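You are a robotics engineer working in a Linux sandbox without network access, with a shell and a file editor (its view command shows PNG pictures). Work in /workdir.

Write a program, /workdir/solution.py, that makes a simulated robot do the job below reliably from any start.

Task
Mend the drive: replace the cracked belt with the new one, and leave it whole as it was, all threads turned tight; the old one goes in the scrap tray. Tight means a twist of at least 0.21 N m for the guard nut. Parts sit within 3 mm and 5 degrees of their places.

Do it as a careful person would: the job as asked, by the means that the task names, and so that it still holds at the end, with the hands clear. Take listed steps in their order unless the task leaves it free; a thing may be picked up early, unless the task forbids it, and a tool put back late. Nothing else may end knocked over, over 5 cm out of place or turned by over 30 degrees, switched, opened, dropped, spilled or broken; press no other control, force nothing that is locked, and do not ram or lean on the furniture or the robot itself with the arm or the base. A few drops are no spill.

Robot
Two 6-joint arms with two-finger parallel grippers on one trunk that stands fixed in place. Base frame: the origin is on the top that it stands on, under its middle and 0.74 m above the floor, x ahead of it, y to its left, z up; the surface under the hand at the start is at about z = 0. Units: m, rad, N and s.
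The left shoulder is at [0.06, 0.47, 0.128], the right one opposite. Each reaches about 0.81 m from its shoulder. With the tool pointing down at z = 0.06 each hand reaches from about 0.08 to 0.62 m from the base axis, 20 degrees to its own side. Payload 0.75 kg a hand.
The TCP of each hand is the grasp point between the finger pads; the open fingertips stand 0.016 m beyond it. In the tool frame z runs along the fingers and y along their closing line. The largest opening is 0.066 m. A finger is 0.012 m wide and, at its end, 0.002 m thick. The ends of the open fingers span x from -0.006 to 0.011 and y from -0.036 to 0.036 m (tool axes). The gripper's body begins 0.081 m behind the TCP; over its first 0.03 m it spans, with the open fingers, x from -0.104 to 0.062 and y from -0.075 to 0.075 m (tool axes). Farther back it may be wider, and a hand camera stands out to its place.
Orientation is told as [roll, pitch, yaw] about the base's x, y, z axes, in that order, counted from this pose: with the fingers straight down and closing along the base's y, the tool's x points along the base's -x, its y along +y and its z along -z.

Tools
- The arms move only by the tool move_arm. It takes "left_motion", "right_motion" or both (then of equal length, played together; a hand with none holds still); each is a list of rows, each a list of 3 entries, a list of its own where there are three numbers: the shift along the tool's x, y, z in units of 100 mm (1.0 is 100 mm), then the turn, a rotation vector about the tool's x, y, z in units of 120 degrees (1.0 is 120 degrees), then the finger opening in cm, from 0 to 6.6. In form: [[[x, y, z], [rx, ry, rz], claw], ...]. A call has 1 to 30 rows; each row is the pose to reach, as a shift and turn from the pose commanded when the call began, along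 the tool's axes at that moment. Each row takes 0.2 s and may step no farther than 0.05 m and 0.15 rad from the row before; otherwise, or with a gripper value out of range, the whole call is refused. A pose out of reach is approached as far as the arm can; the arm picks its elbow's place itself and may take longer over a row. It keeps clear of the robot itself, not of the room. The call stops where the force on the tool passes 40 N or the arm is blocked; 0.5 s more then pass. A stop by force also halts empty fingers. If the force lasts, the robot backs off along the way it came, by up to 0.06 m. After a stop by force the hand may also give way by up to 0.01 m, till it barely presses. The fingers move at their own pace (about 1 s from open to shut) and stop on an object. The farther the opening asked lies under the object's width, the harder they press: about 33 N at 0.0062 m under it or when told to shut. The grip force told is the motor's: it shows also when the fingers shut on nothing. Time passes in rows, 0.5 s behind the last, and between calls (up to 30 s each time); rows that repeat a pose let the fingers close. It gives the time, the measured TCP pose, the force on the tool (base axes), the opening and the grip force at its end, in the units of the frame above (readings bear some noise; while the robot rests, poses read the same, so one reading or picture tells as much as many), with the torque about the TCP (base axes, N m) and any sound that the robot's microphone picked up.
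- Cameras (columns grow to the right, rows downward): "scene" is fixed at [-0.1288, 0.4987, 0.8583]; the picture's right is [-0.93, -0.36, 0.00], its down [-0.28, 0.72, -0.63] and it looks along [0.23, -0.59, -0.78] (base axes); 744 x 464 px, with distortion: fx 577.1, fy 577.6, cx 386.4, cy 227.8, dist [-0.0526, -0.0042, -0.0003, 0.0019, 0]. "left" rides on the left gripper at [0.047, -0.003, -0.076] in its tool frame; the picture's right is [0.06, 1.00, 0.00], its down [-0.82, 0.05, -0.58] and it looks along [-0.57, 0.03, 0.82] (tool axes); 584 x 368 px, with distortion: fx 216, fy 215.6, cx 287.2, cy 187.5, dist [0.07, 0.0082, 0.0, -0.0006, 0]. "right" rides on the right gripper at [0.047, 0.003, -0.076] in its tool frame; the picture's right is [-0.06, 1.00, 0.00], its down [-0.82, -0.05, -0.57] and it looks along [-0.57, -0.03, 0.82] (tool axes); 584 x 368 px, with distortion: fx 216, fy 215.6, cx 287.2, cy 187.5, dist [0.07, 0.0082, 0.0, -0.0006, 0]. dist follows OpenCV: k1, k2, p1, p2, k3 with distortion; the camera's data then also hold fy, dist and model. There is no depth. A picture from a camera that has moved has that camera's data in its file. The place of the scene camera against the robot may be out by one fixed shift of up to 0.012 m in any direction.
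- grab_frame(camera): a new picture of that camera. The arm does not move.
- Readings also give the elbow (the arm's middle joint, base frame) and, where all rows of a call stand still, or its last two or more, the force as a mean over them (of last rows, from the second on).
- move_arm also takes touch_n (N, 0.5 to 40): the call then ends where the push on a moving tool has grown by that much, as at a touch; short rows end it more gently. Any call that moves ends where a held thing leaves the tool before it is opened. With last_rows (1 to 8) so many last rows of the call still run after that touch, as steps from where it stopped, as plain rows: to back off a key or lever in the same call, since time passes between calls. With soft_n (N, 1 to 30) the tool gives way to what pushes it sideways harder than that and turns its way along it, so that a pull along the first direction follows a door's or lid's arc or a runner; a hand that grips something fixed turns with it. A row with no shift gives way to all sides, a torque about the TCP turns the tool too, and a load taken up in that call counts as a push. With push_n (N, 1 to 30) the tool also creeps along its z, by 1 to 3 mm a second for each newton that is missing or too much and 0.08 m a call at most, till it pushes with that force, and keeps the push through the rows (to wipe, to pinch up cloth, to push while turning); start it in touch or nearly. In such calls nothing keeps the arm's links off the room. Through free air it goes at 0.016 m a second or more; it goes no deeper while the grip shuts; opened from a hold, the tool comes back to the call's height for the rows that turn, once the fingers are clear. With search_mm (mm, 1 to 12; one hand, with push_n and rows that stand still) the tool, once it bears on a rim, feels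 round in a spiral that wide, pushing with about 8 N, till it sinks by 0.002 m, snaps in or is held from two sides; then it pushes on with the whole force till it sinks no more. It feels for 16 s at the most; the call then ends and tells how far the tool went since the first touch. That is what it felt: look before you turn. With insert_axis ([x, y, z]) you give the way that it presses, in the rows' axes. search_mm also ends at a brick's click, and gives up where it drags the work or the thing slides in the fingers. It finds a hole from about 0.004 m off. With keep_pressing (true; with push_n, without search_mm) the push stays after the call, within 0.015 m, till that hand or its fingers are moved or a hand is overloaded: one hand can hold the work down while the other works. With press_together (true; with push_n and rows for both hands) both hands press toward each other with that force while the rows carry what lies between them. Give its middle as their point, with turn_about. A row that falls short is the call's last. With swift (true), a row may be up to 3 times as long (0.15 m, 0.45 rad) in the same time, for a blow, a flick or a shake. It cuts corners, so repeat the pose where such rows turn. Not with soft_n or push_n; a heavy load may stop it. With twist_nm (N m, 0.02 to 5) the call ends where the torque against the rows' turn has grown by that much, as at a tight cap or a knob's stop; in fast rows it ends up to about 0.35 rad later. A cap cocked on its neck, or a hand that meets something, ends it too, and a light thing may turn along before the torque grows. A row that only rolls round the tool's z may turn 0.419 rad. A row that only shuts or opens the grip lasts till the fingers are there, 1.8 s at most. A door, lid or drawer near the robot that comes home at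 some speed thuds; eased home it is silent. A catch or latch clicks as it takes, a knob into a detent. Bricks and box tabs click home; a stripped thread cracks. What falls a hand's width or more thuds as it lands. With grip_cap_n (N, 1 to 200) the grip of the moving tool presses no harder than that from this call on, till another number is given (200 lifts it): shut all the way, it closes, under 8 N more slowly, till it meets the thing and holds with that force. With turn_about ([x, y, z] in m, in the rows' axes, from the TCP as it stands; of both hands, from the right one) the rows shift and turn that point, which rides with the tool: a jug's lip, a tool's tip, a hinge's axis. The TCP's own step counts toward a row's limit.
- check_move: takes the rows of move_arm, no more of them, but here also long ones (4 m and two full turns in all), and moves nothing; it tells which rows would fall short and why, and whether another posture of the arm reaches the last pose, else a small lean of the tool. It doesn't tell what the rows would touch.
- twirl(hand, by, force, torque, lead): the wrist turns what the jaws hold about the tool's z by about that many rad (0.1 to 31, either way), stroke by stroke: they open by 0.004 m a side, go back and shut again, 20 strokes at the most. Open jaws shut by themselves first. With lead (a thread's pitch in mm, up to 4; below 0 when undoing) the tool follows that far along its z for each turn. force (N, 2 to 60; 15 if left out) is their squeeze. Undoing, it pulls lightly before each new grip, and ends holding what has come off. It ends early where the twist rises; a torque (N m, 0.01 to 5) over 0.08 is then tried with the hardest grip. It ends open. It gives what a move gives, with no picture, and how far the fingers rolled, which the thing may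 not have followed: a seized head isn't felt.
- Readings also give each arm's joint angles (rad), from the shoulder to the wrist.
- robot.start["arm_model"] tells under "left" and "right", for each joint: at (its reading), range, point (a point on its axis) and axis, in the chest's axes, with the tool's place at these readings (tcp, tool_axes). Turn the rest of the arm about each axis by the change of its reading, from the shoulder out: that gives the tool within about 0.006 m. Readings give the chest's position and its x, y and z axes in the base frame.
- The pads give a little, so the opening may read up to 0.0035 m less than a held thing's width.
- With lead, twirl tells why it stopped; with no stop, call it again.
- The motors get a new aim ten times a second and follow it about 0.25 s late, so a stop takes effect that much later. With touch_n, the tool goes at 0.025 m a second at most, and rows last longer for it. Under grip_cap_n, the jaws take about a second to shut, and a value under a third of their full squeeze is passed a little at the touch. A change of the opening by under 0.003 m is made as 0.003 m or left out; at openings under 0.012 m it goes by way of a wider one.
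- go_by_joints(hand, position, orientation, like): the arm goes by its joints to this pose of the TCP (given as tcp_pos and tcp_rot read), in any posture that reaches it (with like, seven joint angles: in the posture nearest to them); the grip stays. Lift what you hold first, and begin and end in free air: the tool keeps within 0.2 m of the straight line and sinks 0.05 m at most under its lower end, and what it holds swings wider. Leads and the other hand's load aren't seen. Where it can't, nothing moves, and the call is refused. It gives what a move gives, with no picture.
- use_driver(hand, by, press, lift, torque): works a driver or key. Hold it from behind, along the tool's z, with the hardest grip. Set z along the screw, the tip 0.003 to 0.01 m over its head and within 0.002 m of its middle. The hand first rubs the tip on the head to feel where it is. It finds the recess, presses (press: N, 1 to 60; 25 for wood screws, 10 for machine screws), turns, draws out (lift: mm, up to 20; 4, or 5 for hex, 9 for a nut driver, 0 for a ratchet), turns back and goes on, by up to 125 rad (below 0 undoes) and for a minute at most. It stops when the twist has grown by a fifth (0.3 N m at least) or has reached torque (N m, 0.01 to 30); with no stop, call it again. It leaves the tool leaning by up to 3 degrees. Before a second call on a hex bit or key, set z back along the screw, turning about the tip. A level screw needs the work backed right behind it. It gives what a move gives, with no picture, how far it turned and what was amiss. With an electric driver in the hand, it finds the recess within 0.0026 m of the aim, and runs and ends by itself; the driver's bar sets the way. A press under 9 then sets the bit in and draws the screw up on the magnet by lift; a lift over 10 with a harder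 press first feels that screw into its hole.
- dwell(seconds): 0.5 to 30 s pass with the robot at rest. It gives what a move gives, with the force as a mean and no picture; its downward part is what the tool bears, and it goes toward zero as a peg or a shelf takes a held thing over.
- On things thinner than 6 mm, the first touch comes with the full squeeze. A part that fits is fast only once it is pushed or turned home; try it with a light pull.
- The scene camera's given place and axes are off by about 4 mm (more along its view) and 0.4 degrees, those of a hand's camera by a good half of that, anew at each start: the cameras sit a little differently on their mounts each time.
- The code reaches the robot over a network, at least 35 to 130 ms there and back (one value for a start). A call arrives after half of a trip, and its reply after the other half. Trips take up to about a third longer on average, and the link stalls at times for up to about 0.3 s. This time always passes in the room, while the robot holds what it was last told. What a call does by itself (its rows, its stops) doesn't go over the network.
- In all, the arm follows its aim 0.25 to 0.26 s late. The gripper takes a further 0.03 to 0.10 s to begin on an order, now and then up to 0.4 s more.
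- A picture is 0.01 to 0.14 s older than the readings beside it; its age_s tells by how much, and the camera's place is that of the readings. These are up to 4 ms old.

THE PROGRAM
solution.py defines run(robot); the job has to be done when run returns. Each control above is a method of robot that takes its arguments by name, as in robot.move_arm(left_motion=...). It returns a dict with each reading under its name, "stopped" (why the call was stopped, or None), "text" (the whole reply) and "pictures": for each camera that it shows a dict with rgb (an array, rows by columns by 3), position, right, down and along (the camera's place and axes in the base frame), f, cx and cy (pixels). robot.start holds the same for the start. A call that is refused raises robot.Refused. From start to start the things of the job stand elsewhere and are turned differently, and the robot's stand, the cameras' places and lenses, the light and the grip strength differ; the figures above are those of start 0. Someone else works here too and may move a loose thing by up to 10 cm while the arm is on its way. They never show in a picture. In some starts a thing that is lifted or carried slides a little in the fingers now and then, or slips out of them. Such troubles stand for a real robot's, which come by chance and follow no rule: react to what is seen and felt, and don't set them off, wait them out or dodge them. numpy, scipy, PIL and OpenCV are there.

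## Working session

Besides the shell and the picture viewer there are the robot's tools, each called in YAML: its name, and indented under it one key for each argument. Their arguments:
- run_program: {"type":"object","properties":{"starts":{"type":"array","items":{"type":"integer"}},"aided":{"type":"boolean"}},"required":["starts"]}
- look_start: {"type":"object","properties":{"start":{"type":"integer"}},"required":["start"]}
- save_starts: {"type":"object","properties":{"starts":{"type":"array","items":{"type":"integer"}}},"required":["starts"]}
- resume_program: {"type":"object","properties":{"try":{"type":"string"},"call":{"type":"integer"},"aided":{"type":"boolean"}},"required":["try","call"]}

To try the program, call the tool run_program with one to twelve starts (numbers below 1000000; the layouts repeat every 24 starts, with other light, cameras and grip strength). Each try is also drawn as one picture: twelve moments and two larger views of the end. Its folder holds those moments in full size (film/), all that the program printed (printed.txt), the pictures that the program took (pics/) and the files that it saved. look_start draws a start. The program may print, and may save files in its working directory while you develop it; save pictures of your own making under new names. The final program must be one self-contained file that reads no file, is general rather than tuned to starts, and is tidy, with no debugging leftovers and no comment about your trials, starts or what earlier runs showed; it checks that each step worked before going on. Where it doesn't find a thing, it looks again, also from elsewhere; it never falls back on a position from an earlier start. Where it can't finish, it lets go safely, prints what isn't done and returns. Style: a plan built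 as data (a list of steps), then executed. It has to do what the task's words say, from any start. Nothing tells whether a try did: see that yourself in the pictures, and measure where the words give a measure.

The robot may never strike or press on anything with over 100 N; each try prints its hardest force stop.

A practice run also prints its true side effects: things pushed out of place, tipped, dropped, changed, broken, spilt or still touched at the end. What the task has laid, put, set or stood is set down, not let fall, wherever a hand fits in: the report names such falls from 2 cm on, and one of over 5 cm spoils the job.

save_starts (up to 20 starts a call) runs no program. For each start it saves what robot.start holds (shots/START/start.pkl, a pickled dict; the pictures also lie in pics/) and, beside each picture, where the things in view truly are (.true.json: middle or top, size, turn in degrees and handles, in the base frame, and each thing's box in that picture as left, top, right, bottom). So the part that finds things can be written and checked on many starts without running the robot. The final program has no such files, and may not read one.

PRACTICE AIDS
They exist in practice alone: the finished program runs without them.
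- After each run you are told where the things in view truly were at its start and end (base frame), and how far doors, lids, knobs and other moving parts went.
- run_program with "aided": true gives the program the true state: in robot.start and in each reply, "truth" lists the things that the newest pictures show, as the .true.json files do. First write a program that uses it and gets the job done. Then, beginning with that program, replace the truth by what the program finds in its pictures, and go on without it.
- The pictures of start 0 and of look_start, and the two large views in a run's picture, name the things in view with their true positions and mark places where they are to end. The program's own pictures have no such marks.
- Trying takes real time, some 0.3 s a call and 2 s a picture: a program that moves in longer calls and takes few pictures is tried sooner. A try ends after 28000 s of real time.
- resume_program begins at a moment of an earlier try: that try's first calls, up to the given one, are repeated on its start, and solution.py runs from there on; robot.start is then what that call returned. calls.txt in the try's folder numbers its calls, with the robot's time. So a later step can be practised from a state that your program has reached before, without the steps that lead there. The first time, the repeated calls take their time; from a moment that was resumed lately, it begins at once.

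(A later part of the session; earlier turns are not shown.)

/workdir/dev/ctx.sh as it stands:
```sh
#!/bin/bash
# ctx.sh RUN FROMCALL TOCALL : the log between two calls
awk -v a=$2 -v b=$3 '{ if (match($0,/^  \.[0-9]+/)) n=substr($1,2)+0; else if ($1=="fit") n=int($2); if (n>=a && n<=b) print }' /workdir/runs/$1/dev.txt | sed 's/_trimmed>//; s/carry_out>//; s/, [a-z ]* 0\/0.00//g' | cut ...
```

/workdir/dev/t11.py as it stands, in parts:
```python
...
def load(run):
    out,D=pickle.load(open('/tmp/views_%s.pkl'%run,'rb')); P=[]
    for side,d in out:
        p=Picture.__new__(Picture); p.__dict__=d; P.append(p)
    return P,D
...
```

```bash
cd /workdir && dev/ctx.sh 021_start1 128 150 200; echo; dev/ctx.sh 021_start9 396 440 200
```

```text
  .128 330s take>reach_for l rows 6 [122.4 106.5 125.9] F [0.5, -0.1, 2.6] Tz 0.01 gap 35.7 
    trim True [-0.5  0.4 -1.3  0.4  0.1 -0.2] -> [-0.5  0.4 -1.3  0.4  0.1 -0.2]
    fit 129.1 l guard 698/0.92 
    look True arm [-0.4 -0.1 -0.7 -0.1  0.  -0.2] guard err[10.4  5.1  0.1] 0.6 tilt 0/0.1 off[-0.3  0.4  0.1 -0.   0.   0.1]
  .130 332s close_on>set_claw l rows 1 [122.7 106.3 125.6] F [0.3, -0.5, 8.1] Tz 0.01 gap 13.6 
  .131 334s take>lift l rows 8 [123.1 106.8 142.9] F [-0.1, 0.0, -6.3] Tz 0.01 gap 13.6 
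  .132 335s take>lift l rows 3 [123.1 106.9 158.6] F [1.6, -1.1, -5.9] Tz -0.03 gap 13.6 
    fit 133.1 l guard 501/0.89 
    look True arm [0. 0. 0. 0. 0. 0.] guard err[10.5  5.1  0.1] 0.6 tilt 1/1.1 off[ 1.1  0.2 33.1 -0.1 -1.1  0.1]
== 03t taken (call 133)
  .134 341s set_down>travel l rows 12 [  8.4 212.7 117.8] F [-0.1, 0.2, 1.7] Tz 0.02 gap 0.0 !! heard: thud | stopped in row 10 (left hand): the held thing left the tool; the commanded pose is now the
!! TROUBLE take off the guard the guard has left the fingers
  .135 342s recover>set_claw l rows 1 [  8.4 212.7 117.6] F [-0.7, -0.7, -0.4] Tz 0.01 gap 40.0 
== 03 take off the guard (call 135, 342 s)
  .136 346s sweep>travel l rows 9 [ 18.3 257.6 298. ] F [-1.0, -3.9, 1.3] Tz 0.01 gap 40.0 
    fit 137.1 l guard 479/0.94, drive 131/0.95 
    look True arm [-0.1  0.1  0.8  0.  -0.1  0.1] guard err[9.6 4.  0. ] 0.5 tilt 0/0.0
  .138 351s reach_for>travel l rows 10 [  9.3 214.6  72.6] F [1.2, -0.6, 2.2] Tz -0.01 gap 36.0 
    fit 139.1 l guard 662/0.76, drive 246/0.95 
    look True arm [-0.5  0.3 -0.6 -0.2  0.5 -0.3] guard err[9.2 4.  0. ] 0.5 tilt 0/0.0
  .140 353s take>reach_for l rows 3 [  9.7 217.1  57.7] F [0.8, -0.4, 2.2] Tz 0.05 gap 36.0 
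  .141 355s take>reach_for l rows 6 [ 11.5 217.1  36.8] F [0.3, 0.1, 2.0] Tz 0.01 gap 36.0 
    trim True [ 0.9  0.8 -0.1 -0.2 -0.1  0.1] -> [ 0.9  0.8 -0.1 -0.2 -0.1  0.1]
    fit 142.1 l guard 710/0.91, drive 186/0.92 
    look True arm [-0.4 -0.2 -0.7  0.1  0.  -0.1] guard err[9.1 4.3 0. ] 0.4 tilt 0/0.0
  .143 357s close_on>set_claw l rows 1 [ 11.8 217.7  35.8] F [-1.0, 1.4, 8.9] Tz -0.03 gap 13.6 
  .144 359s take>lift l rows 8 [ 11.9 217.5  56.5] F [-0.7, -0.8, -6.9] Tz 0.04 gap 13.6 
  .145 360s take>lift l rows 3 [ 11.1 217.7  73.8] F [0.6, -0.9, -6.8] Tz 0.0 gap 13.6 
    fit 146.1 l guard 492/0.84, drive 166/0.97 
    look True arm [ 0.4 -0.1  0.3  0.1 -0.1 -0. ] guard err[9.2 0.2 0.3] 0.5 tilt 1/1.9
  .147 365s set_down>travel l rows 2 [  7.2 217.6  68.3] F [-0.3, -4.7, -3.8] Tz 0.04 gap 13.6 
    fit 148.1 l guard 491/0.81, drive 181/0.92 
    look True arm [ 0.4  0.2  0.3  0.2 -0.3 -0.1] guard err[ 9.7 -0.1  0.4] 0.5 tilt 1/0.2
  .149 367s park>set_down l rows 6 [  7.1 216.5  42.4] F [-0.7, -0.3, -0.3] Tz -0.01 gap 13.6 
  .150 368s set_down>sink l rows 3 [  7.8 216.4  39. ] F [-0.5, 0.0, -0.5] Tz 0.02 gap 13.6 

  .396 741s let_go>relax l rows 2 [120.1  46.1  99.2] F [0.1, -1.7, 5.3] Tz 0.0 gap 22.9 
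  .397 742s open_and_rise>set_claw l rows 1 [120.   46.4  99. ] F [-0.5, -0.6, 1.2] Tz -0.01 gap 39.9 
  .398 744s let_go>open_and_rise l rows 7 [121.1  46.1 127.3] F [0.2, -0.2, -3.8] Tz -0.01 gap 39.9 
    fit 399.1 l small flange 225/1.00, drive 7/0.74, new belt 209/1.00 
    look True arm [ 0.2 -0.  -0.  -0.  -0.1 -0. ] small flange err[ 5.2  0.6 -0.3] 0.0 tilt 0/0.8 off[ 0.2 -0.4 -0.3 -0.3  0.7  0.1]
   cpu 7.8
== 11 put on the guard (call 399, 744 s)
  .400 749s reach_for>travel l rows 10 [ -3.4 221.   73.8] F [-0.1, -4.6, -0.8] Tz -0.02 gap 35.9 
    fit 401.1 l guard 653/0.95, drive 239/0.90 
    look True arm [-0.1  1.1 -1.   0.1  0.1  0.5] guard err[3.3 1.4 0. ] 1.0 tilt 0/0.0
  .402 751s take>reach_for l rows 3 [ -1.7 218.3  62.5] F [-0.2, 1.3, 2.0] Tz -0.03 gap 35.9 
  .403 753s take>reach_for l rows 6 [ -1.8 217.9  42. ] F [1.0, 0.4, 3.0] Tz -0.04 gap 35.9 
    trim True [ 0.7 -0.3  1.6 -0.5  0.1  0.2] -> [ 0.7 -0.3  1.6 -0.5  0.1  0.2]
    fit 404.1 l guard 695/0.91, drive 181/0.93 
    look True arm [-0.2 -0.3 -0.1  0.   0.  -0.2] guard err[3.3 1.5 0. ] 1.0 tilt 0/0.0
  .405 755s close_on>set_claw l rows 1 [ -1.8 218.2  41.6] F [0.0, 1.3, 9.5] Tz -0.01 gap 13.6 
  .406 758s take>lift l rows 8 [ -3.8 217.6  63.3] F [0.5, 0.9, -1.0] Tz 0.01 gap 0.0 !! stopped in row 8 (left hand): the held thing left the tool; the commanded pose is now the measured one
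!! TROUBLE put on the guard the guard has left the fingers
  .407 759s recover>set_claw l rows 1 [ -3.9 217.6  63.4] F [1.0, 0.2, -0.1] Tz 0.01 gap 40.0 
== 11 put on the guard (call 407, 759 s)
  .408 763s sweep>travel l rows 11 [ 14.8 265.1 300.3] F [-1.5, -4.5, 3.3] Tz 0.01 gap 40.0 
    fit 409.1 l guard 482/1.00, drive 128/0.98, large flange 65/0.98, new belt 36/0.48 BAD
    fit 409.2 l guard 482/1.00, drive 128/0.98, large flange 65/0.98 
    look True arm [ 0.   0.4 -0.2  0.1  0.   0.1] guard err[ 2.9 -0.1  0. ] 0.7 tilt 0/0.0
  .410 770s reach_for>travel l rows 10 [ -6.1 218.7  75.5] F [-0.1, 0.5, 2.8] Tz -0.02 gap 36.0 
    fit 411.1 l guard 651/0.01, drive 236/0.93 BAD
    look False arm [ 0.  -0.3  0.2 -0.1 -0.  -0.1] guard err[25.9 19.9  0. ] 0.7 tilt 0/0.0
    fit 412.1 l rough guard 654/0.61, drive 328/0.02 BAD
    fit 412.2 l rough guard 659/0.62 BAD
    look False arm [ 0. -0.  0. -0. -0. -0.] guard err[25.9 19.9  0. ] 0.7 tilt 0/0.0
    fit 413.1 l guard 590/0.70, drive 236/0.94 
    look True arm [-0.3  1.  -1.2  0.3 -0.1  0.2] guard err[  2.8 -45.1   0. ] 0.5 tilt 0/0.0
!! TROUBLE put on the guard the guard is not where it was
== 11 put on the guard (call 413, 770 s)
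  .414 778s reach_for>travel l rows 5 [-27.6 151.6  79.9] F [1.3, 4.1, -0.4] Tz -0.04 gap 36.0 
    fit 415.1 l guard 583/0.56, drive 3/0.00, large flange 7/1.00, new belt 86/0.67 BAD
    look False arm [ 0.2 -0.6  0.7 -0.2  0.  -0.1] guard err[  2.8 -45.1   0. ] 0.5 tilt 0/0.0
    fit 416.1 l rough guard 584/0.57, drive 3/0.00, large flange 7/1.00, new belt 86/0.61 BAD
    look False arm [ 0. -0.  0. -0.  0. -0.] guard err[  2.8 -45.1   0. ] 0.5 tilt 0/0.0
    fit 417.1 l guard 652/0.37, drive 3/1.00, large flange 7/1.00, new belt 86/0.73 BAD
    look False arm [0. 0. 0. 0. 0. 0.] guard err[   6. -121.    0.] 1.0 tilt 0/0.0
    fit 417.2 l guard 652/0.37, drive 3/1.00, large flange 7/1.00, new belt 86/0.73 BAD
    look False arm [0. 0. 0. 0. 0. 0.] guard err[   6. -121.    0.] 1.0 tilt 0/0.0
!! TROUBLE put on the guard the guard is not where it was
== 11 put on the guard (call 417, 778 s)
  .418 788s sweep>travel l rows 19 [ -1.  144.9 298. ] F [-0.8, -5.3, 3.3] Tz 0.01 gap 36.0 
    fit 419.1 l guard 597/1.00, drive 6/0.66 
    look True arm [ 0.1  0.   0.6  0.3 -0.1 -0. ] guard err[ 3.7 -0.4  0. ] 0.4 tilt 0/0.0
  .420 795s reach_for>travel l rows 17 [-24.1 200.7  75.7] F [0.0, -0.2, 2.5] Tz -0.07 gap 36.0 
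    fit 421.1 l guard 647/0.92, drive 42/0.83, new belt 31/1.00 
    look True arm [-0.9 -1.2 -1.2 -0.7 -0.3 -0.4] guard err[ 2.9 -3.1  0. ] 0.2 tilt 0/0.0
  .422 797s take>reach_for l rows 3 [-25.1 197.8  61.8] F [-0.4, -1.2, 2.8] Tz -0.04 gap 36.0 
  .423 799s take>reach_for l rows 6 [-24.9 196.8  39.6] F [-0.6, -0.4, 2.3] Tz -0.01 gap 36.0 
    trim True [-0.  -0.1 -1.  -0.1  0.2 -0.2] -> [-0.  -0.1 -1.  -0.1  0.2 -0.2]
    fit 424.1 l guard 698/0.89, drive 25/0.77 
    look True arm [ 0.2  0.7 -0.1  0.   0.1 -0. ] guard err[ 2.9 -3.3  0. ] 0.2 tilt 0/0.0
  .425 800s close_on>set_claw l rows 1 [-24.9 197.   39.3] F [-0.3, 0.7, 6.1] Tz -0.01 gap 13.6 
  .426 803s take>lift l rows 8 [-25.2 196.5  58. ] F [0.0, -1.1, -7.1] Tz 0.02 gap 13.6 
  .427 804s take>lift l rows 3 [-27.  196.5  74.9] F [0.4, -0.7, -7.0] Tz 0.03 gap 13.6 
    fit 428.1 l guard 482/0.88, drive 33/0.90, new belt 25/1.00 
    look True arm [-0.4 -0.5  0.5 -0.3 -0.1  0. ] guard err[ 2.9 -4.3  1.2] 0.5 tilt 1/1.6
== 11t taken (call 428)
  .429 810s insert>travel l rows 13 [118.9 109.7 171.9] F [-0.6, -0.1, -0.5] Tz -0.03 gap 13.6 
    fit 430.1 l guard 482/0.89 
    look True arm [0. 0. 0. 0. 0. 0.] guard err[ 5.4 -2.7 -0. ] 0.4 tilt 1/0.8 off[ 1.7 -0.3 42.   0.7 -0.3 -0.2]
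  .431 812s fit_guard>insert l rows 5 [117.2 109.3 150.1] F [0.0, -0.3, -0.1] Tz 0.01 gap 13.6 
  .432 813s trim l rows 2 [117.2 109.3 148.3] F [-0.3, 2.3, -1.4] Tz -0.01 gap 13.6 
  .433 814s trim l rows 2 [117.6 109.1 148. ] F [-1.5, 4.4, -5.4] Tz 0.03 gap 13.6 
  .434 815s trim l rows 2 [118.9 107.5 149.2] F [-2.0, 5.7, -4.6] Tz -0.01 gap 13.6 
  .435 816s trim l rows 2 [119.1 107.4 149.3] F [-0.8, 1.6, -1.2] Tz -0.01 gap 13.6 
  .436 817s trim l rows 2 [119.1 107.4 149.3] F [-0.5, -0.2, -3.3] Tz 0.04 gap 13.6 
  .437 818s trim l rows 2 [119.  108.  149.4] F [-0.3, -0.7, -3.7] Tz -0.02 gap 13.6 
    trim True [-1.3  1.2 -0.6  0.   0.1 -0.1] -> [ 0.5 -0.1 -1.4  0.6  0.1  0.1]
    fit 438.1 l guard 481/0.85 
    look True arm [0. 0. 0. 0. 0. 0.] guard err[ 4.4 -0.7 -0.3] 0.7 tilt 0/0.3 off[ 1.7 -0.5 19.7  0.  -0.3  0.1]
  .439 820s trim l rows 2 [119.1 107.8 149.4] F [0.4, -2.8, -1.9] Tz 0.0 gap 13.6 
  .440 821s trim l rows 2 [118.4 107.6 149.5] F [-0.4, -0.4, -3.7] Tz -0.04 gap 13.6 
```

```bash
cd /workdir && dev/ctx.sh 021_start5 249 255 200; echo; dev/ctx.sh 021_start6 404 417 200;  echo; dev/ctx.sh 021_start12 376 389 200
```

```text
  .249 527s fit_belt>sink r rows 3 [140.3  82.8  71.6] F [-0.6, -8.6, 16.4] Tz 0.03 gap 2.3 
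    fit 250.1 r new belt 298/0.87, drive 5/1.00 
    look True arm [0.1 0.  0.3 0.  0.  0. ] new belt err[0.4 3.5 0.6] -0.8 tilt 2/1.4 off[ 0.2 -0.6  1.2 -1.4 -0.3  0.4]
  .251 528s let_go>relax r rows 2 [140.2  82.8  71.6] F [-0.4, -4.2, 6.3] Tz 0.07 gap 2.0 
  .252 529s open_and_rise>set_claw r rows 1 [140.3  82.7  71.4] F [0.3, -0.4, 1.5] Tz 0.0 gap 20.1 
  .253 531s let_go>open_and_rise r rows 7 [141.2  83.2 100.7] F [0.7, -0.7, -2.8] Tz 0.02 gap 20.1 
    fit 254.1 r new belt 364/0.83, drive 7/0.76 
    look True arm [-0.  -0.9 -0.2 -0.1 -0.2  0.1] new belt err[1.4 8.5 1.1] -0.6 tilt 0/4.1 off[-4.5 -0.9  1.7 -3.6 -1.8  0.5]
!! TROUBLE fit the new belt the new belt does not sit in its place
== 08 fit the new belt (call 254, 531 s)
  .255 539s reach_for>travel r rows 25 [ 311.7 -479.1  298. ] F [3.7, 0.8, 2.9] Tz 0.01 gap 20.1 

  .404 717s insert>sink r rows 3 [125.5 -91.1 146.5] F [1.5, 1.1, -0.6] Tz 0.02 gap 13.6 
  .405 718s insert>sink r rows 3 [124.8 -91.3 142.6] F [0.3, 1.5, 0.2] Tz -0.04 gap 13.6 
  .406 719s insert>sink r rows 3 [124.5 -91.8 139.5] F [0.4, 0.9, -0.7] Tz -0.02 gap 13.6 
  .407 721s insert>sink r rows 3 [124.4 -91.  135.5] F [0.2, 1.1, -1.2] Tz 0.01 gap 13.6 
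  .408 722s insert>sink r rows 3 [124.6 -91.1 131.5] F [-0.2, 0.6, -0.8] Tz 0.02 gap 13.6 
  .409 723s insert>sink r rows 3 [124.5 -91.1 130.5] F [0.1, 1.7, -0.4] Tz 0.02 gap 13.6 
  .410 724s insert>sink r rows 3 [124.3 -91.2 129.4] F [0.2, 0.4, 9.7] Tz -0.01 gap 13.6 
  .411 726s insert>sink r rows 3 [124.4 -91.  129.4] F [0.2, -1.3, 14.4] Tz -0.03 gap 13.6 
    fit 412.1 r guard 463/0.96 
    look True arm [0. 0. 0. 0. 0. 0.] guard err[-4.9  0.1  0. ] 1.8 tilt 0/0.3 off[ 1.2  0.2  0.   0.3 -0.1  0.3]
  .413 727s let_go>relax r rows 2 [124.4 -91.  129.4] F [1.2, 1.4, 5.5] Tz -0.1 gap 13.6 
  .414 728s open_and_rise>set_claw r rows 1 [123.5 -90.9 129.2] F [-0.1, 1.5, 1.8] Tz -0.01 gap 35.7 
  .415 730s let_go>open_and_rise r rows 7 [123.5 -91.2 162.2] F [-0.6, 0.5, -3.5] Tz -0.01 gap 35.7 
    fit 416.1 r guard 637/0.91 
    look True arm [-0.1 -0.3  0.  -0.1 -0.   0. ] guard err[-4.5  1.8 -0.4] 1.8 tilt 0/0.6 off[ 2.7 -0.3 -0.4  0.5  0.4  0.3]
!! TROUBLE put on the guard the guard does not sit in its place
== 11 put on the guard (call 416, 730 s)
  .417 734s reach_for>travel r rows 2 [125.2 -89.2 164. ] F [-0.7, -5.7, -1.8] Tz 0.03 gap 35.7 

  .376 646s insert>sink r rows 3 [ 124.  -147.5  150.1] F [0.5, -1.2, -2.6] Tz -0.01 gap 13.5 
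  .377 647s insert>sink r rows 3 [ 124.  -147.5  147.3] F [-0.8, 0.5, -0.3] Tz 0.03 gap 13.5 
  .378 648s insert>sink r rows 3 [ 124.2 -147.4  144. ] F [-0.2, -0.3, -0.6] Tz -0.02 gap 13.5 
  .379 649s insert>sink r rows 3 [ 124.2 -146.9  140.7] F [1.8, 0.6, 0.3] Tz -0.04 gap 13.5 
  .380 650s insert>sink r rows 3 [ 124.  -146.8  137.2] F [-0.5, 0.0, -0.7] Tz -0.02 gap 13.5 
  .381 652s insert>sink r rows 3 [ 124.1 -146.6  133.1] F [1.0, -1.2, -0.4] Tz 0.03 gap 13.5 
  .382 653s insert>sink r rows 3 [ 124.  -146.8  130. ] F [0.3, 0.8, 1.0] Tz -0.04 gap 13.5 
  .383 654s insert>sink r rows 3 [ 124.1 -146.7  129.2] F [0.3, -0.2, 10.8] Tz 0.02 gap 13.5 
    fit 384.1 r guard 488/0.94 
    look True arm [0. 0. 0. 0. 0. 0.] guard err[-1.5 -3.7  0.7] 0.3 tilt 0/0.4 off[ 1.2  1.1  0.7 -0.4 -0.   0.1]
  .385 655s let_go>relax r rows 2 [ 124.1 -146.7  129.3] F [0.0, -1.5, 4.0] Tz -0.12 gap 13.5 
  .386 656s open_and_rise>set_claw r rows 1 [ 124.6 -146.3  129.2] F [0.0, 0.1, 0.3] Tz -0.01 gap 35.7 
  .387 658s let_go>open_and_rise r rows 7 [ 125.  -144.6  166.5] F [1.4, 2.3, -0.6] Tz 0.0 gap 35.7 
    fit 388.1 r guard 647/0.93 
    look True arm [-0.  -0.4  0.  -0.1  0.   0. ] guard err[-1.1 -1.2  0.1] 0.2 tilt 0/0.6 off[ 3.5  0.8  0.1  0.2  0.6 -0. ]
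!! TROUBLE put on the guard the guard does not sit in its place
== 11 put on the guard (call 388, 658 s)
  .389 662s reach_for>travel r rows 2 [ 125.  -141.7  168.1] F [0.4, -4.6, -2.2] Tz 0.01 gap 35.7 
```

```bash
cd /workdir && dev/ctx.sh 021_start15 395 470 170 | grep -v "^  \.[0-9]* .*trim" | tail -75
```

```text
    look True arm [-0.6  0.3  0.   0.1  0.2  0.2] first nut err[-0.5  1.2 -0.5] 0.0 tilt 0/0.5 off[ 0.3  0.2 -0.5 -0.4  0.1  0. ]
   cpu 9.0
== 13 screw the second nut tight (call 418, 796 s)
  .419 802s reach_for>travel l rows 15 [274.1 252.5 213.6] F [2.9, -4.7, 2.7] Tz -0.02 gap 44.5 
  .420 806s reach_for>travel l rows 14 [283.5 461.2  52.5] F [1.1, -0.8, 2.9] Tz 0.02 gap 44.5 
    fit 421.1 l second nut 172/1.00 
    look True arm [ 0.4  0.2 -0.8  0.2  0.2 -0.4] second nut err[4.8 0.9 0. ] 0.0 tilt 0/0.0
  .422 807s take>reach_for l rows 3 [283.6 459.5  39.8] F [1.3, 0.2, 3.1] Tz 0.03 gap 44.5 
  .423 809s take>reach_for l rows 6 [283.5 460.4  19.7] F [0.5, -0.9, 3.2] Tz 0.02 gap 44.5 
    trim True [-0.1 -1.2 -0.4 -0.2  0.1 -0.1] -> [-0.1 -1.2 -0.4 -0.2  0.1 -0.1]
    fit 424.1 l second nut 186/0.62 BAD
    look False arm [-0.  -0.   0.2 -0.   0.  -0. ] second nut err[4.8 0.9 0. ] 0.0 tilt 0/0.0
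    fit 425.1 l rough second nut 186/0.62 BAD
    look False arm [-0. -0.  0. -0.  0. -0.] second nut err[4.8 0.9 0. ] 0.0 tilt 0/0.0
    fit 426.1 l second nut 186/0.63 BAD
    look False arm [0. 0. 0. 0. 0. 0.] second nut err[ 5. -1.  0.] 0.0 tilt 0/0.0
!! TROUBLE screw the second nut tight the second nut is not where it was
== 13 screw the second nut tight (call 426, 809 s)
  .427 814s sweep>travel l rows 12 [275.1 438.2 297.3] F [3.0, 0.1, 0.8] Tz 0.0 gap 44.5 
    fit 428.1 l second nut 43/0.35 BAD
    look False arm [0. 0. 0. 0. 0. 0.] second nut err[ 309. -109.    0.] 0.0 tilt 0/0.0
    fit 428.2 l second nut 68/1.00 
    look True arm [ 0.  -0.   0.1 -0.   0.  -0. ] second nut err[3.4 0.5 0. ] 0.0 tilt 0/0.0
  .429 819s reach_for>travel l rows 11 [283.4 463.   55.2] F [1.0, 0.0, 2.7] Tz -0.02 gap 44.5 
    fit 430.1 l second nut 171/1.00 
    look True arm [-0.2 -0.  -0.8  0.  -0.   0. ] second nut err[4.6 0.9 0. ] 0.0 tilt 0/0.0
  .431 821s take>reach_for l rows 3 [283.4 462.5  41.1] F [0.7, -0.9, 2.4] Tz 0.01 gap 44.5 
  .432 823s take>reach_for l rows 6 [284.5 461.1  21.5] F [1.5, 1.2, 3.5] Tz 0.03 gap 44.5 
    trim True [ 0.7 -0.6  1.2 -0.1  0.1 -0.1] -> [ 0.7 -0.6  1.2 -0.1  0.1 -0.1]
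    fit 433.1 l second nut 185/0.69 BAD
    look False arm [ 0.1  0.   0.3  0.  -0.  -0. ] second nut err[4.6 0.9 0. ] 0.0 tilt 0/0.0
    fit 434.1 l rough second nut 185/0.67 BAD
    look False arm [ 0.  0.  0.  0. -0. -0.] second nut err[4.6 0.9 0. ] 0.0 tilt 0/0.0
    fit 435.1 l second nut 185/0.68 BAD
    look False arm [0. 0. 0. 0. 0. 0.] second nut err[9. 3. 0.] 0.0 tilt 0/0.0
!! TROUBLE screw the second nut tight the second nut is not where it was
== 13 screw the second nut tight (call 435, 823 s)
  .436 828s sweep>travel l rows 12 [275.2 437.7 297.2] F [3.7, 0.1, 1.6] Tz -0.02 gap 44.5 
    fit 437.1 l second nut 43/0.37 BAD
    look False arm [0. 0. 0. 0. 0. 0.] second nut err[ 309. -105.    0.] 0.0 tilt 0/0.0
    fit 437.2 l second nut 68/1.00 
    look True arm [ 0.  -0.   0.1 -0.   0.  -0. ] second nut err[3.6 0.7 0. ] 0.0 tilt 0/0.0
  .438 833s reach_for>travel l rows 11 [283.5 461.4  55. ] F [1.3, -0.1, 2.9] Tz 0.0 gap 44.5 
    fit 439.1 l second nut 171/1.00 
    look True arm [-0.1 -0.  -0.7  0.  -0.   0. ] second nut err[4.4 0.7 0. ] 0.0 tilt 0/0.0
  .440 834s take>reach_for l rows 3 [284.3 462.2  41.6] F [1.5, 0.1, 3.3] Tz 0.01 gap 44.5 
  .441 836s take>reach_for l rows 6 [284.2 461.8  20.2] F [0.3, 0.8, 2.7] Tz -0.01 gap 44.5 
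    trim True [ 0.6  0.4  0.1  0.1 -0.3 -0.2] -> [ 0.6  0.4  0.1  0.1 -0.3 -0.2]
    fit 442.1 l second nut 186/0.62 BAD
    look False arm [ 0.   0.   0.2 -0.  -0.  -0. ] second nut err[4.4 0.7 0. ] 0.0 tilt 0/0.0
    fit 443.1 l rough second nut 186/0.65 BAD
    look False arm [ 0.  0.  0. -0. -0. -0.] second nut err[4.4 0.7 0. ] 0.0 tilt 0/0.0
    fit 444.1 l second nut 186/0.62 BAD
    look False arm [0. 0. 0. 0. 0. 0.] second nut err[ 5. -1.  0.] 0.0 tilt 0/0.0
!! TROUBLE screw the second nut tight the second nut is not where it was
== 13 screw the second nut tight (call 444, 836 s)
  .445 842s sweep>travel l rows 12 [276.1 434.9 296.9] F [3.3, -0.1, 0.7] Tz 0.01 gap 44.5 
    fit 446.1 l second nut 44/0.37 BAD
    look False arm [0. 0. 0. 0. 0. 0.] second nut err[ 309. -105.    0.] 0.0 tilt 0/0.0
    fit 446.2 l second nut 68/1.00 
    look True arm [ 0.  -0.   0.1 -0.   0.  -0. ] second nut err[3.9 0.6 0. ] 0.0 tilt 0/0.0
  .447 847s reach_for>travel l rows 11 [285.  463.2  55.4] F [1.0, -0.5, 2.3] Tz 0.03 gap 44.5 
    fit 448.1 l second nut 171/1.00 
    look True arm [-0.1 -0.  -0.7  0.  -0.   0. ] second nut err[4.6 0.8 0. ] 0.0 tilt 0/0.0
  .449 848s take>reach_for l rows 3 [284.2 462.8  41.7] F [1.6, 0.2, 2.7] Tz 0.08 gap 44.5 
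  .450 850s take>reach_for l rows 6 [284.2 461.3  20.7] F [1.6, -0.7, 2.9] Tz -0.01 gap 44.5 
    trim True [ 0.5 -0.3  0.5 -0.  -0.3 -0.2] -> [ 0.5 -0.3  0.5 -0.  -0.3 -0.2]
    fit 451.1 l second nut 186/0.64 BAD
    look False arm [ 0.   0.   0.2 -0.  -0.  -0. ] second nut err[4.6 0.8 0. ] 0.0 tilt 0/0.0
    fit 452.1 l rough second nut 186/0.64 BAD
    look False arm [ 0.  0.  0. -0. -0. -0.] second nut err[4.6 0.8 0. ] 0.0 tilt 0/0.0
    fit 453.1 l second nut 186/0.64 BAD
    look False arm [0. 0. 0. 0. 0. 0.] second nut err[ 5. -1.  0.] 0.0 tilt 0/0.0
!! TROUBLE screw the second nut tight the second nut is not where it was
== end (call 453, 850 s)
```

```bash
cd /workdir && dev/ctx.sh 021_start6 215 247 200; dev/ctx.sh 021_start13 215 238 200
```

```text
    fit 215.1 r new belt 259/0.67, drive 109/0.96 BAD
    look False arm [0. 0. 0. 0. 0. 0.] new belt err[-9.8  2.3  0.4] 2.2 tilt 1/0.9
    fit 215.2 r new belt 246/0.75, drive 109/0.96 
    look True arm [ 0.1  0.1  0.   0.   0.  -0.1] new belt err[-10.2 -12.9   2.3] 1.9 tilt 1/5.9
== 08t taken (call 215)
  .216 477s fit_belt>travel r rows 12 [101.9 -81.  117.2] F [-0.3, 1.0, 3.1] Tz -0.01 gap 2.1 
    fit 217.1 r new belt 240/0.94, drive 5/0.89 
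    look True arm [ 0.1 -0.   0.1 -0.  -0.   0. ] new belt err[ -6.6 -10.1   3.6] 1.4 tilt 6/4.6 off[ 2.6 -0.  42.1  2.   4.1  0.7]
  .218 479s fit_belt r rows 3 [102.2 -74.1 106.4] F [0.7, -5.3, -2.2] Tz -0.01 gap 2.1 
  .219 480s trim r rows 2 [100.9 -74.  105. ] F [0.8, -3.9, -0.2] Tz -0.02 gap 2.1 
    trim True [ 1.2 -0.2  2.4  0.2 -0.3 -0.3] -> [-0.1 -0.2  1.1 -0.  -0.3 -0.3]
    fit 220.1 r new belt 241/0.93, drive 4/0.86 
    look True arm [-0.1 -0.   0.  -0.   0.  -0. ] new belt err[-6.1 -8.8  3.7] 1.1 tilt 8/7.5 off[ 9.4  0.1 31.1  0.2  7.5 -0.5]
    trim True [ 0.   1.2  0.7 -0.5  0.2 -0.5] -> [ 0.   1.2  0.7 -0.5  0.2 -0.5]
    fit 221.1 r new belt 241/0.95, drive 4/0.89 
    look True arm [-0.1 -0.   0.  -0.   0.   0. ] new belt err[-6.1 -8.2  3.4] 1.0 tilt 8/7.6 off[10.   0.1 30.9  0.2  7.6 -0.5]
  .222 482s fit_belt>sink r rows 3 [100.4 -74.7  99.8] F [1.1, 4.7, -1.0] Tz -0.05 gap 2.1 
  .223 483s fit_belt>sink r rows 3 [100.3 -75.1  96.4] F [0.4, 2.5, 1.7] Tz 0.04 gap 2.1 
  .224 484s fit_belt>sink r rows 3 [ 99.9 -75.1  92.3] F [0.5, -0.1, 1.0] Tz 0.0 gap 2.1 
  .225 487s fit_belt r rows 8 [ 99.3 -85.   89.6] F [0.8, 5.8, -0.1] Tz 0.04 gap 2.1 
  .226 490s fit_belt r rows 11 [100.4 -86.1  87.1] F [-0.7, -1.0, 12.1] Tz -0.06 gap 2.1 
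  .227 491s fit_belt>sink r rows 3 [100.5 -85.8  87. ] F [0.0, -2.1, 13.0] Tz -0.07 gap 2.1 
  .228 492s fit_belt>sink r rows 3 [100.  -84.9  86.8] F [-3.3, -11.1, 26.8] Tz -0.11 gap 2.4 
  .229 495s fit_belt r rows 13 [ 99.6 -83.3  86.5] F [-2.6, -6.4, 18.1] Tz -0.1 gap 2.4 
  .230 501s fit_belt r rows 23 [ 99.5 -80.6  86.3] F [-2.4, -1.1, 18.8] Tz -0.21 gap 2.4 
    fit 231.1 r new belt 224/0.98, drive 2/0.88 
    look True arm [ 0.4 -0.  -0.1 -0.  -0.   0. ] new belt err[-5.7 -1.8  1. ] 1.6 tilt 8/8.1 off[11.4  0.2  9.4 -2.5  7.7 -1.8]
  .232 502s fit_belt>relax r rows 2 [ 99.9 -80.3  86.5] F [-0.4, 1.3, 7.8] Tz -0.14 gap 2.4 
  .233 504s fit_belt r rows 6 [ 99.6 -81.5 102.8] F [0.1, -0.8, -3.1] Tz 0.02 gap 2.1 
    fit 234.1 r new belt 267/0.98, drive 3/0.92 
    look True arm [-0.1 -0.   0.1 -0.   0.   0. ] new belt err[-5.8 -2.5  0.6] 2.0 tilt 8/7.9 off[10.7  0.7 25.1  0.7  7.9 -0.7]
  .235 505s fit_belt r rows 2 [ 99.8 -84.9 106.6] F [1.0, 4.6, -0.5] Tz -0.04 gap 2.1 
    trim True [-0.3 -0.6 -1.4  0.2 -0.   0. ] -> [-0.3 -0.6 -1.4  0.2 -0.   0. ]
    fit 236.1 r new belt 268/0.99, drive 5/0.94 
    look True arm [-0. -0.  0. -0. -0.  0.] new belt err[-5.4 -2.3  1.6] 1.7 tilt 7/6.9 off[ 8.   0.5 29.1  0.5  6.9  0.1]
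    trim True [-0.3 -0.7 -1.1  0.1  0.5  0.1] -> [-0.3 -0.7 -1.1  0.1  0.5  0.1]
    fit 237.1 r new belt 267/0.99, drive 5/0.92 
    look True arm [-0. -0.  0. -0. -0.  0.] new belt err[-5.4 -2.5  1.7] 1.7 tilt 7/6.9 off[ 7.8  0.5 29.1  0.4  6.9  0.1]
  .238 507s fit_belt>sink r rows 3 [ 98.7 -83.8 105.2] F [0.1, 1.2, 2.5] Tz 0.01 gap 2.1 
  .239 509s fit_belt>sink r rows 3 [ 99.  -83.6 100.2] F [1.0, 1.3, 2.4] Tz -0.01 gap 2.1 
  .240 510s fit_belt>sink r rows 3 [ 98.6 -83.5  97.3] F [0.2, 1.0, 2.8] Tz -0.02 gap 2.1 
  .241 511s fit_belt>sink r rows 3 [ 98.6 -82.9  93.5] F [0.8, 1.2, 2.2] Tz 0.01 gap 2.1 
  .242 513s fit_belt r rows 8 [ 99.7 -93.3  94.4] F [0.0, 6.2, -0.8] Tz 0.0 gap 2.1 
  .243 516s fit_belt r rows 12 [100.  -96.4  85.1] F [-1.2, 3.7, 0.5] Tz -0.04 gap 2.1 
  .244 518s fit_belt>sink r rows 3 [100.2 -96.4  81.5] F [0.0, -1.6, 3.8] Tz -0.04 gap 2.1 
  .245 519s fit_belt>sink r rows 3 [100.  -96.2  79.4] F [-1.7, -7.2, 10.4] Tz -0.03 gap 2.1 
  .246 520s fit_belt>sink r rows 3 [ 99.9 -96.2  78.9] F [-3.6, -13.2, 18.5] Tz -0.03 gap 2.1 
    fit 247.1 r new belt 261/0.78, drive 2/0.83 
    look True arm [ 0.3  0.  -0.1  0.  -0.   0. ] new belt err[-6.1 -2.   1.3] 2.0 tilt 1/0.6 off[-0.8  0.3  1.8 -0.5  0.3 -0.6]
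    fit 215.1 r new belt 236/1.00, drive 46/0.94 
    look True arm [ 0.1  0.2  0.1  0.   0.  -0.1] new belt err[ 3.6 -5.3  0.4] -0.4 tilt 2/2.0
== 08t taken (call 215)
  .216 472s fit_belt>travel r rows 12 [ 203.  -103.8  119.6] F [0.9, 0.8, 2.0] Tz 0.03 gap 2.0 
    fit 217.1 r new belt 354/1.00, drive 4/0.85 
    look True arm [ 0.2 -0.   0.1  0.  -0.1  0. ] new belt err[ 2.4 -5.4  1.4] -1.0 tilt 18/17.8 off[ -0.4  -1.1  45.6   0.3 -17.8  -0.1]
  .218 474s fit_belt r rows 7 [199.5 -86.9 106.5] F [-2.2, -5.8, -1.8] Tz -0.03 gap 2.0 
  .219 475s trim r rows 2 [199.7 -86.9 106.6] F [-1.5, -3.0, 0.4] Tz 0.03 gap 2.0 
  .220 476s trim r rows 2 [201.1 -88.  104.9] F [0.5, 3.1, 1.6] Tz -0.02 gap 2.0 
  .221 477s trim r rows 2 [201.2 -88.1 103.6] F [0.9, 2.7, 1.0] Tz 0.01 gap 2.0 
  .222 478s trim r rows 2 [200.3 -88.7 103.6] F [-0.5, 0.0, 0.1] Tz 0.02 gap 2.0 
    trim True [-0.8  1.7  2.9  0.3 -0.3 -0.1] -> [-0.  -0.1 -0.1  0.1  0.1 -0.1]
    fit 223.1 r new belt 355/1.00, drive 4/0.83 
    look True arm [ 0.2 -0.   0.1 -0.  -0.   0. ] new belt err[ 2.4 -4.5  1.8] -0.9 tilt 7/7.0 off[ 8.4  0.1 30.3  0.3  7.  -0.1]
    trim True [ 0.  -0.3 -0.2  0.   0.3 -0.2] -> [ 0.  -0.3 -0.2  0.   0.3 -0.2]
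    fit 224.1 r new belt 355/1.00, drive 4/0.88 
    look True arm [ 0.  -0.   0.1 -0.   0.   0. ] new belt err[ 2.5 -4.4  1.9] -0.9 tilt 7/7.0 off[ 8.4  0.1 30.3  0.4  7.  -0.1]
  .225 480s fit_belt>sink r rows 3 [200.8 -88.  100.7] F [0.2, 1.1, 2.2] Tz 0.03 gap 2.0 
  .226 482s fit_belt>sink r rows 3 [200.8 -88.2  97.4] F [0.6, 1.5, 1.6] Tz 0.0 gap 2.0 
  .227 483s fit_belt>sink r rows 3 [200.  -88.1  93.7] F [0.9, 1.1, 1.5] Tz 0.01 gap 2.0 
  .228 484s fit_belt>sink r rows 3 [199.8 -88.3  90.9] F [0.4, 1.7, 2.1] Tz 0.0 gap 2.0 
  .229 486s fit_belt r rows 8 [201.1 -99.   87.2] F [2.7, 6.5, -1.0] Tz -0.03 gap 2.0 
  .230 489s fit_belt r rows 11 [ 201.3 -100.5   78. ] F [2.4, 5.7, 2.3] Tz -0.01 gap 2.0 
  .231 490s fit_belt>sink r rows 3 [ 201.7 -100.3   76.6] F [0.7, 4.5, 4.3] Tz 0.04 gap 2.0 
  .232 492s fit_belt>sink r rows 3 [ 201.6 -100.4   76.5] F [1.0, 4.4, 10.3] Tz 0.05 gap 2.0 
  .233 493s fit_belt>sink r rows 3 [ 201.5 -100.3   76.1] F [-0.5, 1.3, 16.8] Tz 0.01 gap 2.0 
    fit 234.1 r new belt 348/0.88, drive 6/0.63 
    look True arm [ 0.2 -0.   0.2 -0.   0.   0. ] new belt err[ 2.1 -4.8  2.2] -0.8 tilt 2/0.5 off[-2.  -0.9  2.7 -0.4  0.2  0. ]
  .235 494s let_go>relax r rows 2 [ 201.5 -100.4   76.2] F [2.0, 5.7, 7.7] Tz 0.0 gap 2.0 
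  .236 495s open_and_rise>set_claw r rows 1 [ 201.7 -101.3   75.2] F [1.5, 3.4, 0.7] Tz 0.0 gap 20.0 
  .237 497s let_go>open_and_rise r rows 7 [ 202.1 -101.5  107.9] F [0.1, 0.5, -3.8] Tz -0.03 gap 20.0 
    fit 238.1 r new belt 431/0.96, drive 7/0.90 
    look True arm [-0.2 -0.2 -0.  -0.   0.1  0. ] new belt err[ 1.5 -3.6  1. ] -0.9 tilt 0/0.3 off[-0.8 -0.2  1.5 -0.2 -0.2 -0.1]
   cpu 6.9
== 09 press on the large flange (call 238, 497 s)
```

```bash
cd /workdir && cat > dev/moved.py <<'E'
"""moved.py RUN NAME : the calls at which a thing's true place changed"""
import pickle, sys, numpy as np
for run in sys.argv[2:]:
    f=open('/workdir/runs/%s/log.pkl'%run,'rb'); n=0; last=None
    while True:
        try: e=pickle.load(f)
        except EOFError: break
        if e[0]!='start': n+=1
        for t in e[2].get('truth') or []:
            if sys.argv[1] in t['name'] and 'centre' in t:
                c=np.r_[np.array(t['centre'])*1000,t['yaw'],t['tilt']]
                if last is None or np.abs(c-last).max()>1.5: print(run,n,c,'(seen before at %s)'%(None if last is None else seen)); last=c
                seen=n
E
python3 dev/moved.py leaflet 021_start{1,3,15,9,11,5}; python3 dev/moved.py tray 021_start{2,4,6,7}; grep -h -A1 "fit_flange>insert\|insert>sink" runs/021_start{4,13,12}/dev.txt | grep -A0 "fit " | head -0; for s in 4 12 13 15; do awk '/^== 09 /{on=1} /^== 14 /{on=0} on' runs/021_start$s/dev.txt | awk '/insert>sink/{p=1;next} p&&/^    look/{print; p=0}' | sed 's/look True arm \[[^]]*\]//'; done
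```

```text
021_start1 0 [ 378.  210.  133. -109.    0.] (seen before at None)
021_start3 0 [351. 177. 133. -74.   0.] (seen before at None)
021_start15 0 [ 401.  224.  133. -100.    0.] (seen before at None)
021_start15 150 [ 401.  216.  133. -101.    0.] (seen before at 149)
021_start15 156 [ 398.  215.  133. -100.    0.] (seen before at 155)
021_start15 158 [392. 213. 133. -99.   0.] (seen before at 157)
021_start9 0 [411.  60. 133. -92.   0.] (seen before at None)
021_start11 0 [470. 204. 133. -77.   0.] (seen before at None)
021_start5 0 [419. 225. 133. -92.   0.] (seen before at None)
021_start2 0 [105. 220.  23.  90.   0.] (seen before at None)
021_start2 210 [105. 218.  23.  90.   0.] (seen before at 209)
021_start2 211 [113. 216.  23.  89.   0.] (seen before at 210)
021_start4 0 [214. 249.  23. 179.   0.] (seen before at None)
021_start4 197 [216. 254.  23. 179.   0.] (seen before at 196)
021_start6 0 [ 55. 220.  23.  90.   0.] (seen before at None)
021_start6 203 [ 51. 220.  23.  90.   0.] (seen before at 202)
021_start7 0 [ 55. 220.  23.  90.   0.] (seen before at None)
021_start7 199 [ 63. 217.  23.  89.   0.] (seen before at 198)
     large flange err[3.6 4.2 0. ] 0.0 tilt 1/0.2 off[  1.2   0.1   1.    0.1  -0.1 -15.2]
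     small flange err[-1.3  3.4 -1. ] 0.0 tilt 1/0.4 off[  0.4   0.   -0.   -0.4  -0.1 -14.9]
     guard err[1.5 3.  0.2] 2.6 tilt 0/0.2 off[-0.1  0.9  0.2 -0.2 -0.   0.1]
     first nut err[6.8 2.9 0.7] 0.0 tilt 0/1.0 off[ -0.2  -0.4   7.7   0.8  -0.7 -59.9]
     second nut err[-3.   3.3 -0.3] 0.0 tilt 0/0.9 off[  0.4  -0.5   6.7   0.1  -0.9 -15.1]
     large flange err[-1.2 -2.9 -0.1] 0.0 tilt 0/0.4 off[  1.2  -0.    0.9  -0.1  -0.4 -15.7]
     small flange err[-1.5 -3.5 -0.9] 0.0 tilt 0/0.5 off[ 0.4 -0.1  0.1 -0.4 -0.2  0.2]
     guard err[-0.8 -4.   0.5] -0.0 tilt 0/0.3 off[ 3.  -1.6 17.5 -0.3 -0.  -0.3]
     guard err[-1.1 -3.7  0.6] -0.0 tilt 0/0.4 off[ 2.2  0.7 17.6 -0.3 -0.1 -0.3]
     guard err[-1.5 -3.7  0.7] 0.3 tilt 0/0.4 off[ 1.2  1.1  0.7 -0.4 -0.   0.1]
     guard err[-1.  -0.7  0.5] 0.3 tilt 0/0.6 off[-1.  -0.3 17.5  0.1  0.6  0. ]
     guard err[-0.9 -0.4  0.3] 0.3 tilt 0/0.6 off[ 2.4  0.6  0.3 -0.   0.6  0.1]
     first nut err[-0.2 -3.1  0.5] 0.0 tilt 0/1.0 off[  1.   -0.7   7.5   0.1  -1.  -15.4]
     second nut err[-2.  -5.3  1.3] 0.0 tilt 0/1.5 off[ -1.1   0.5   8.3   1.4   1.  -89.9]
     large flange err[ 0.6 -2.5 -0.6] 0.0 tilt 1/1.1 off[  0.3  -0.    0.4  -0.   -1.1 -15.2]
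     small flange err[ 2.6 -2.2 -1.4] 0.0 tilt 1/0.4 off[  0.3  -0.4  -0.4   0.4   0.2 -14.8]
     guard err[ 1.2 -1.8  0.6] -1.0 tilt 0/0.3 off[ 0.6  0.   0.6 -0.2 -0.2 -0.1]
     first nut err[ 0.  -2.5  0.6] 0.0 tilt 0/1.2 off[  0.1  -0.4   7.6   0.3  -1.1 -29.8]
     second nut err[ 2.8 -2.3  0.7] 0.0 tilt 0/1.3 off[  0.1   0.4   7.7   0.6   1.2 -44.7]
     large flange err[ 1.6 -0.1  0.1] 0.0 tilt 1/1.1 off[ 1.2  1.   1.1 -0.7 -0.9 60.3]
     small flange err[-0.4  0.7 -0.1] 0.0 tilt 2/0.4 off[ 0.5 -0.3  0.9  0.1 -0.4  0. ]
     guard err[0.5 0.6 0.1] -0.5 tilt 0/0.3 off[-0.2  0.8  0.1 -0.3 -0.1 -0.1]
     first nut err[0.6 1.  0.4] 0.0 tilt 0/1.3 off[   0.    -1.     7.4   -0.9   -1.6 -164.8]
```

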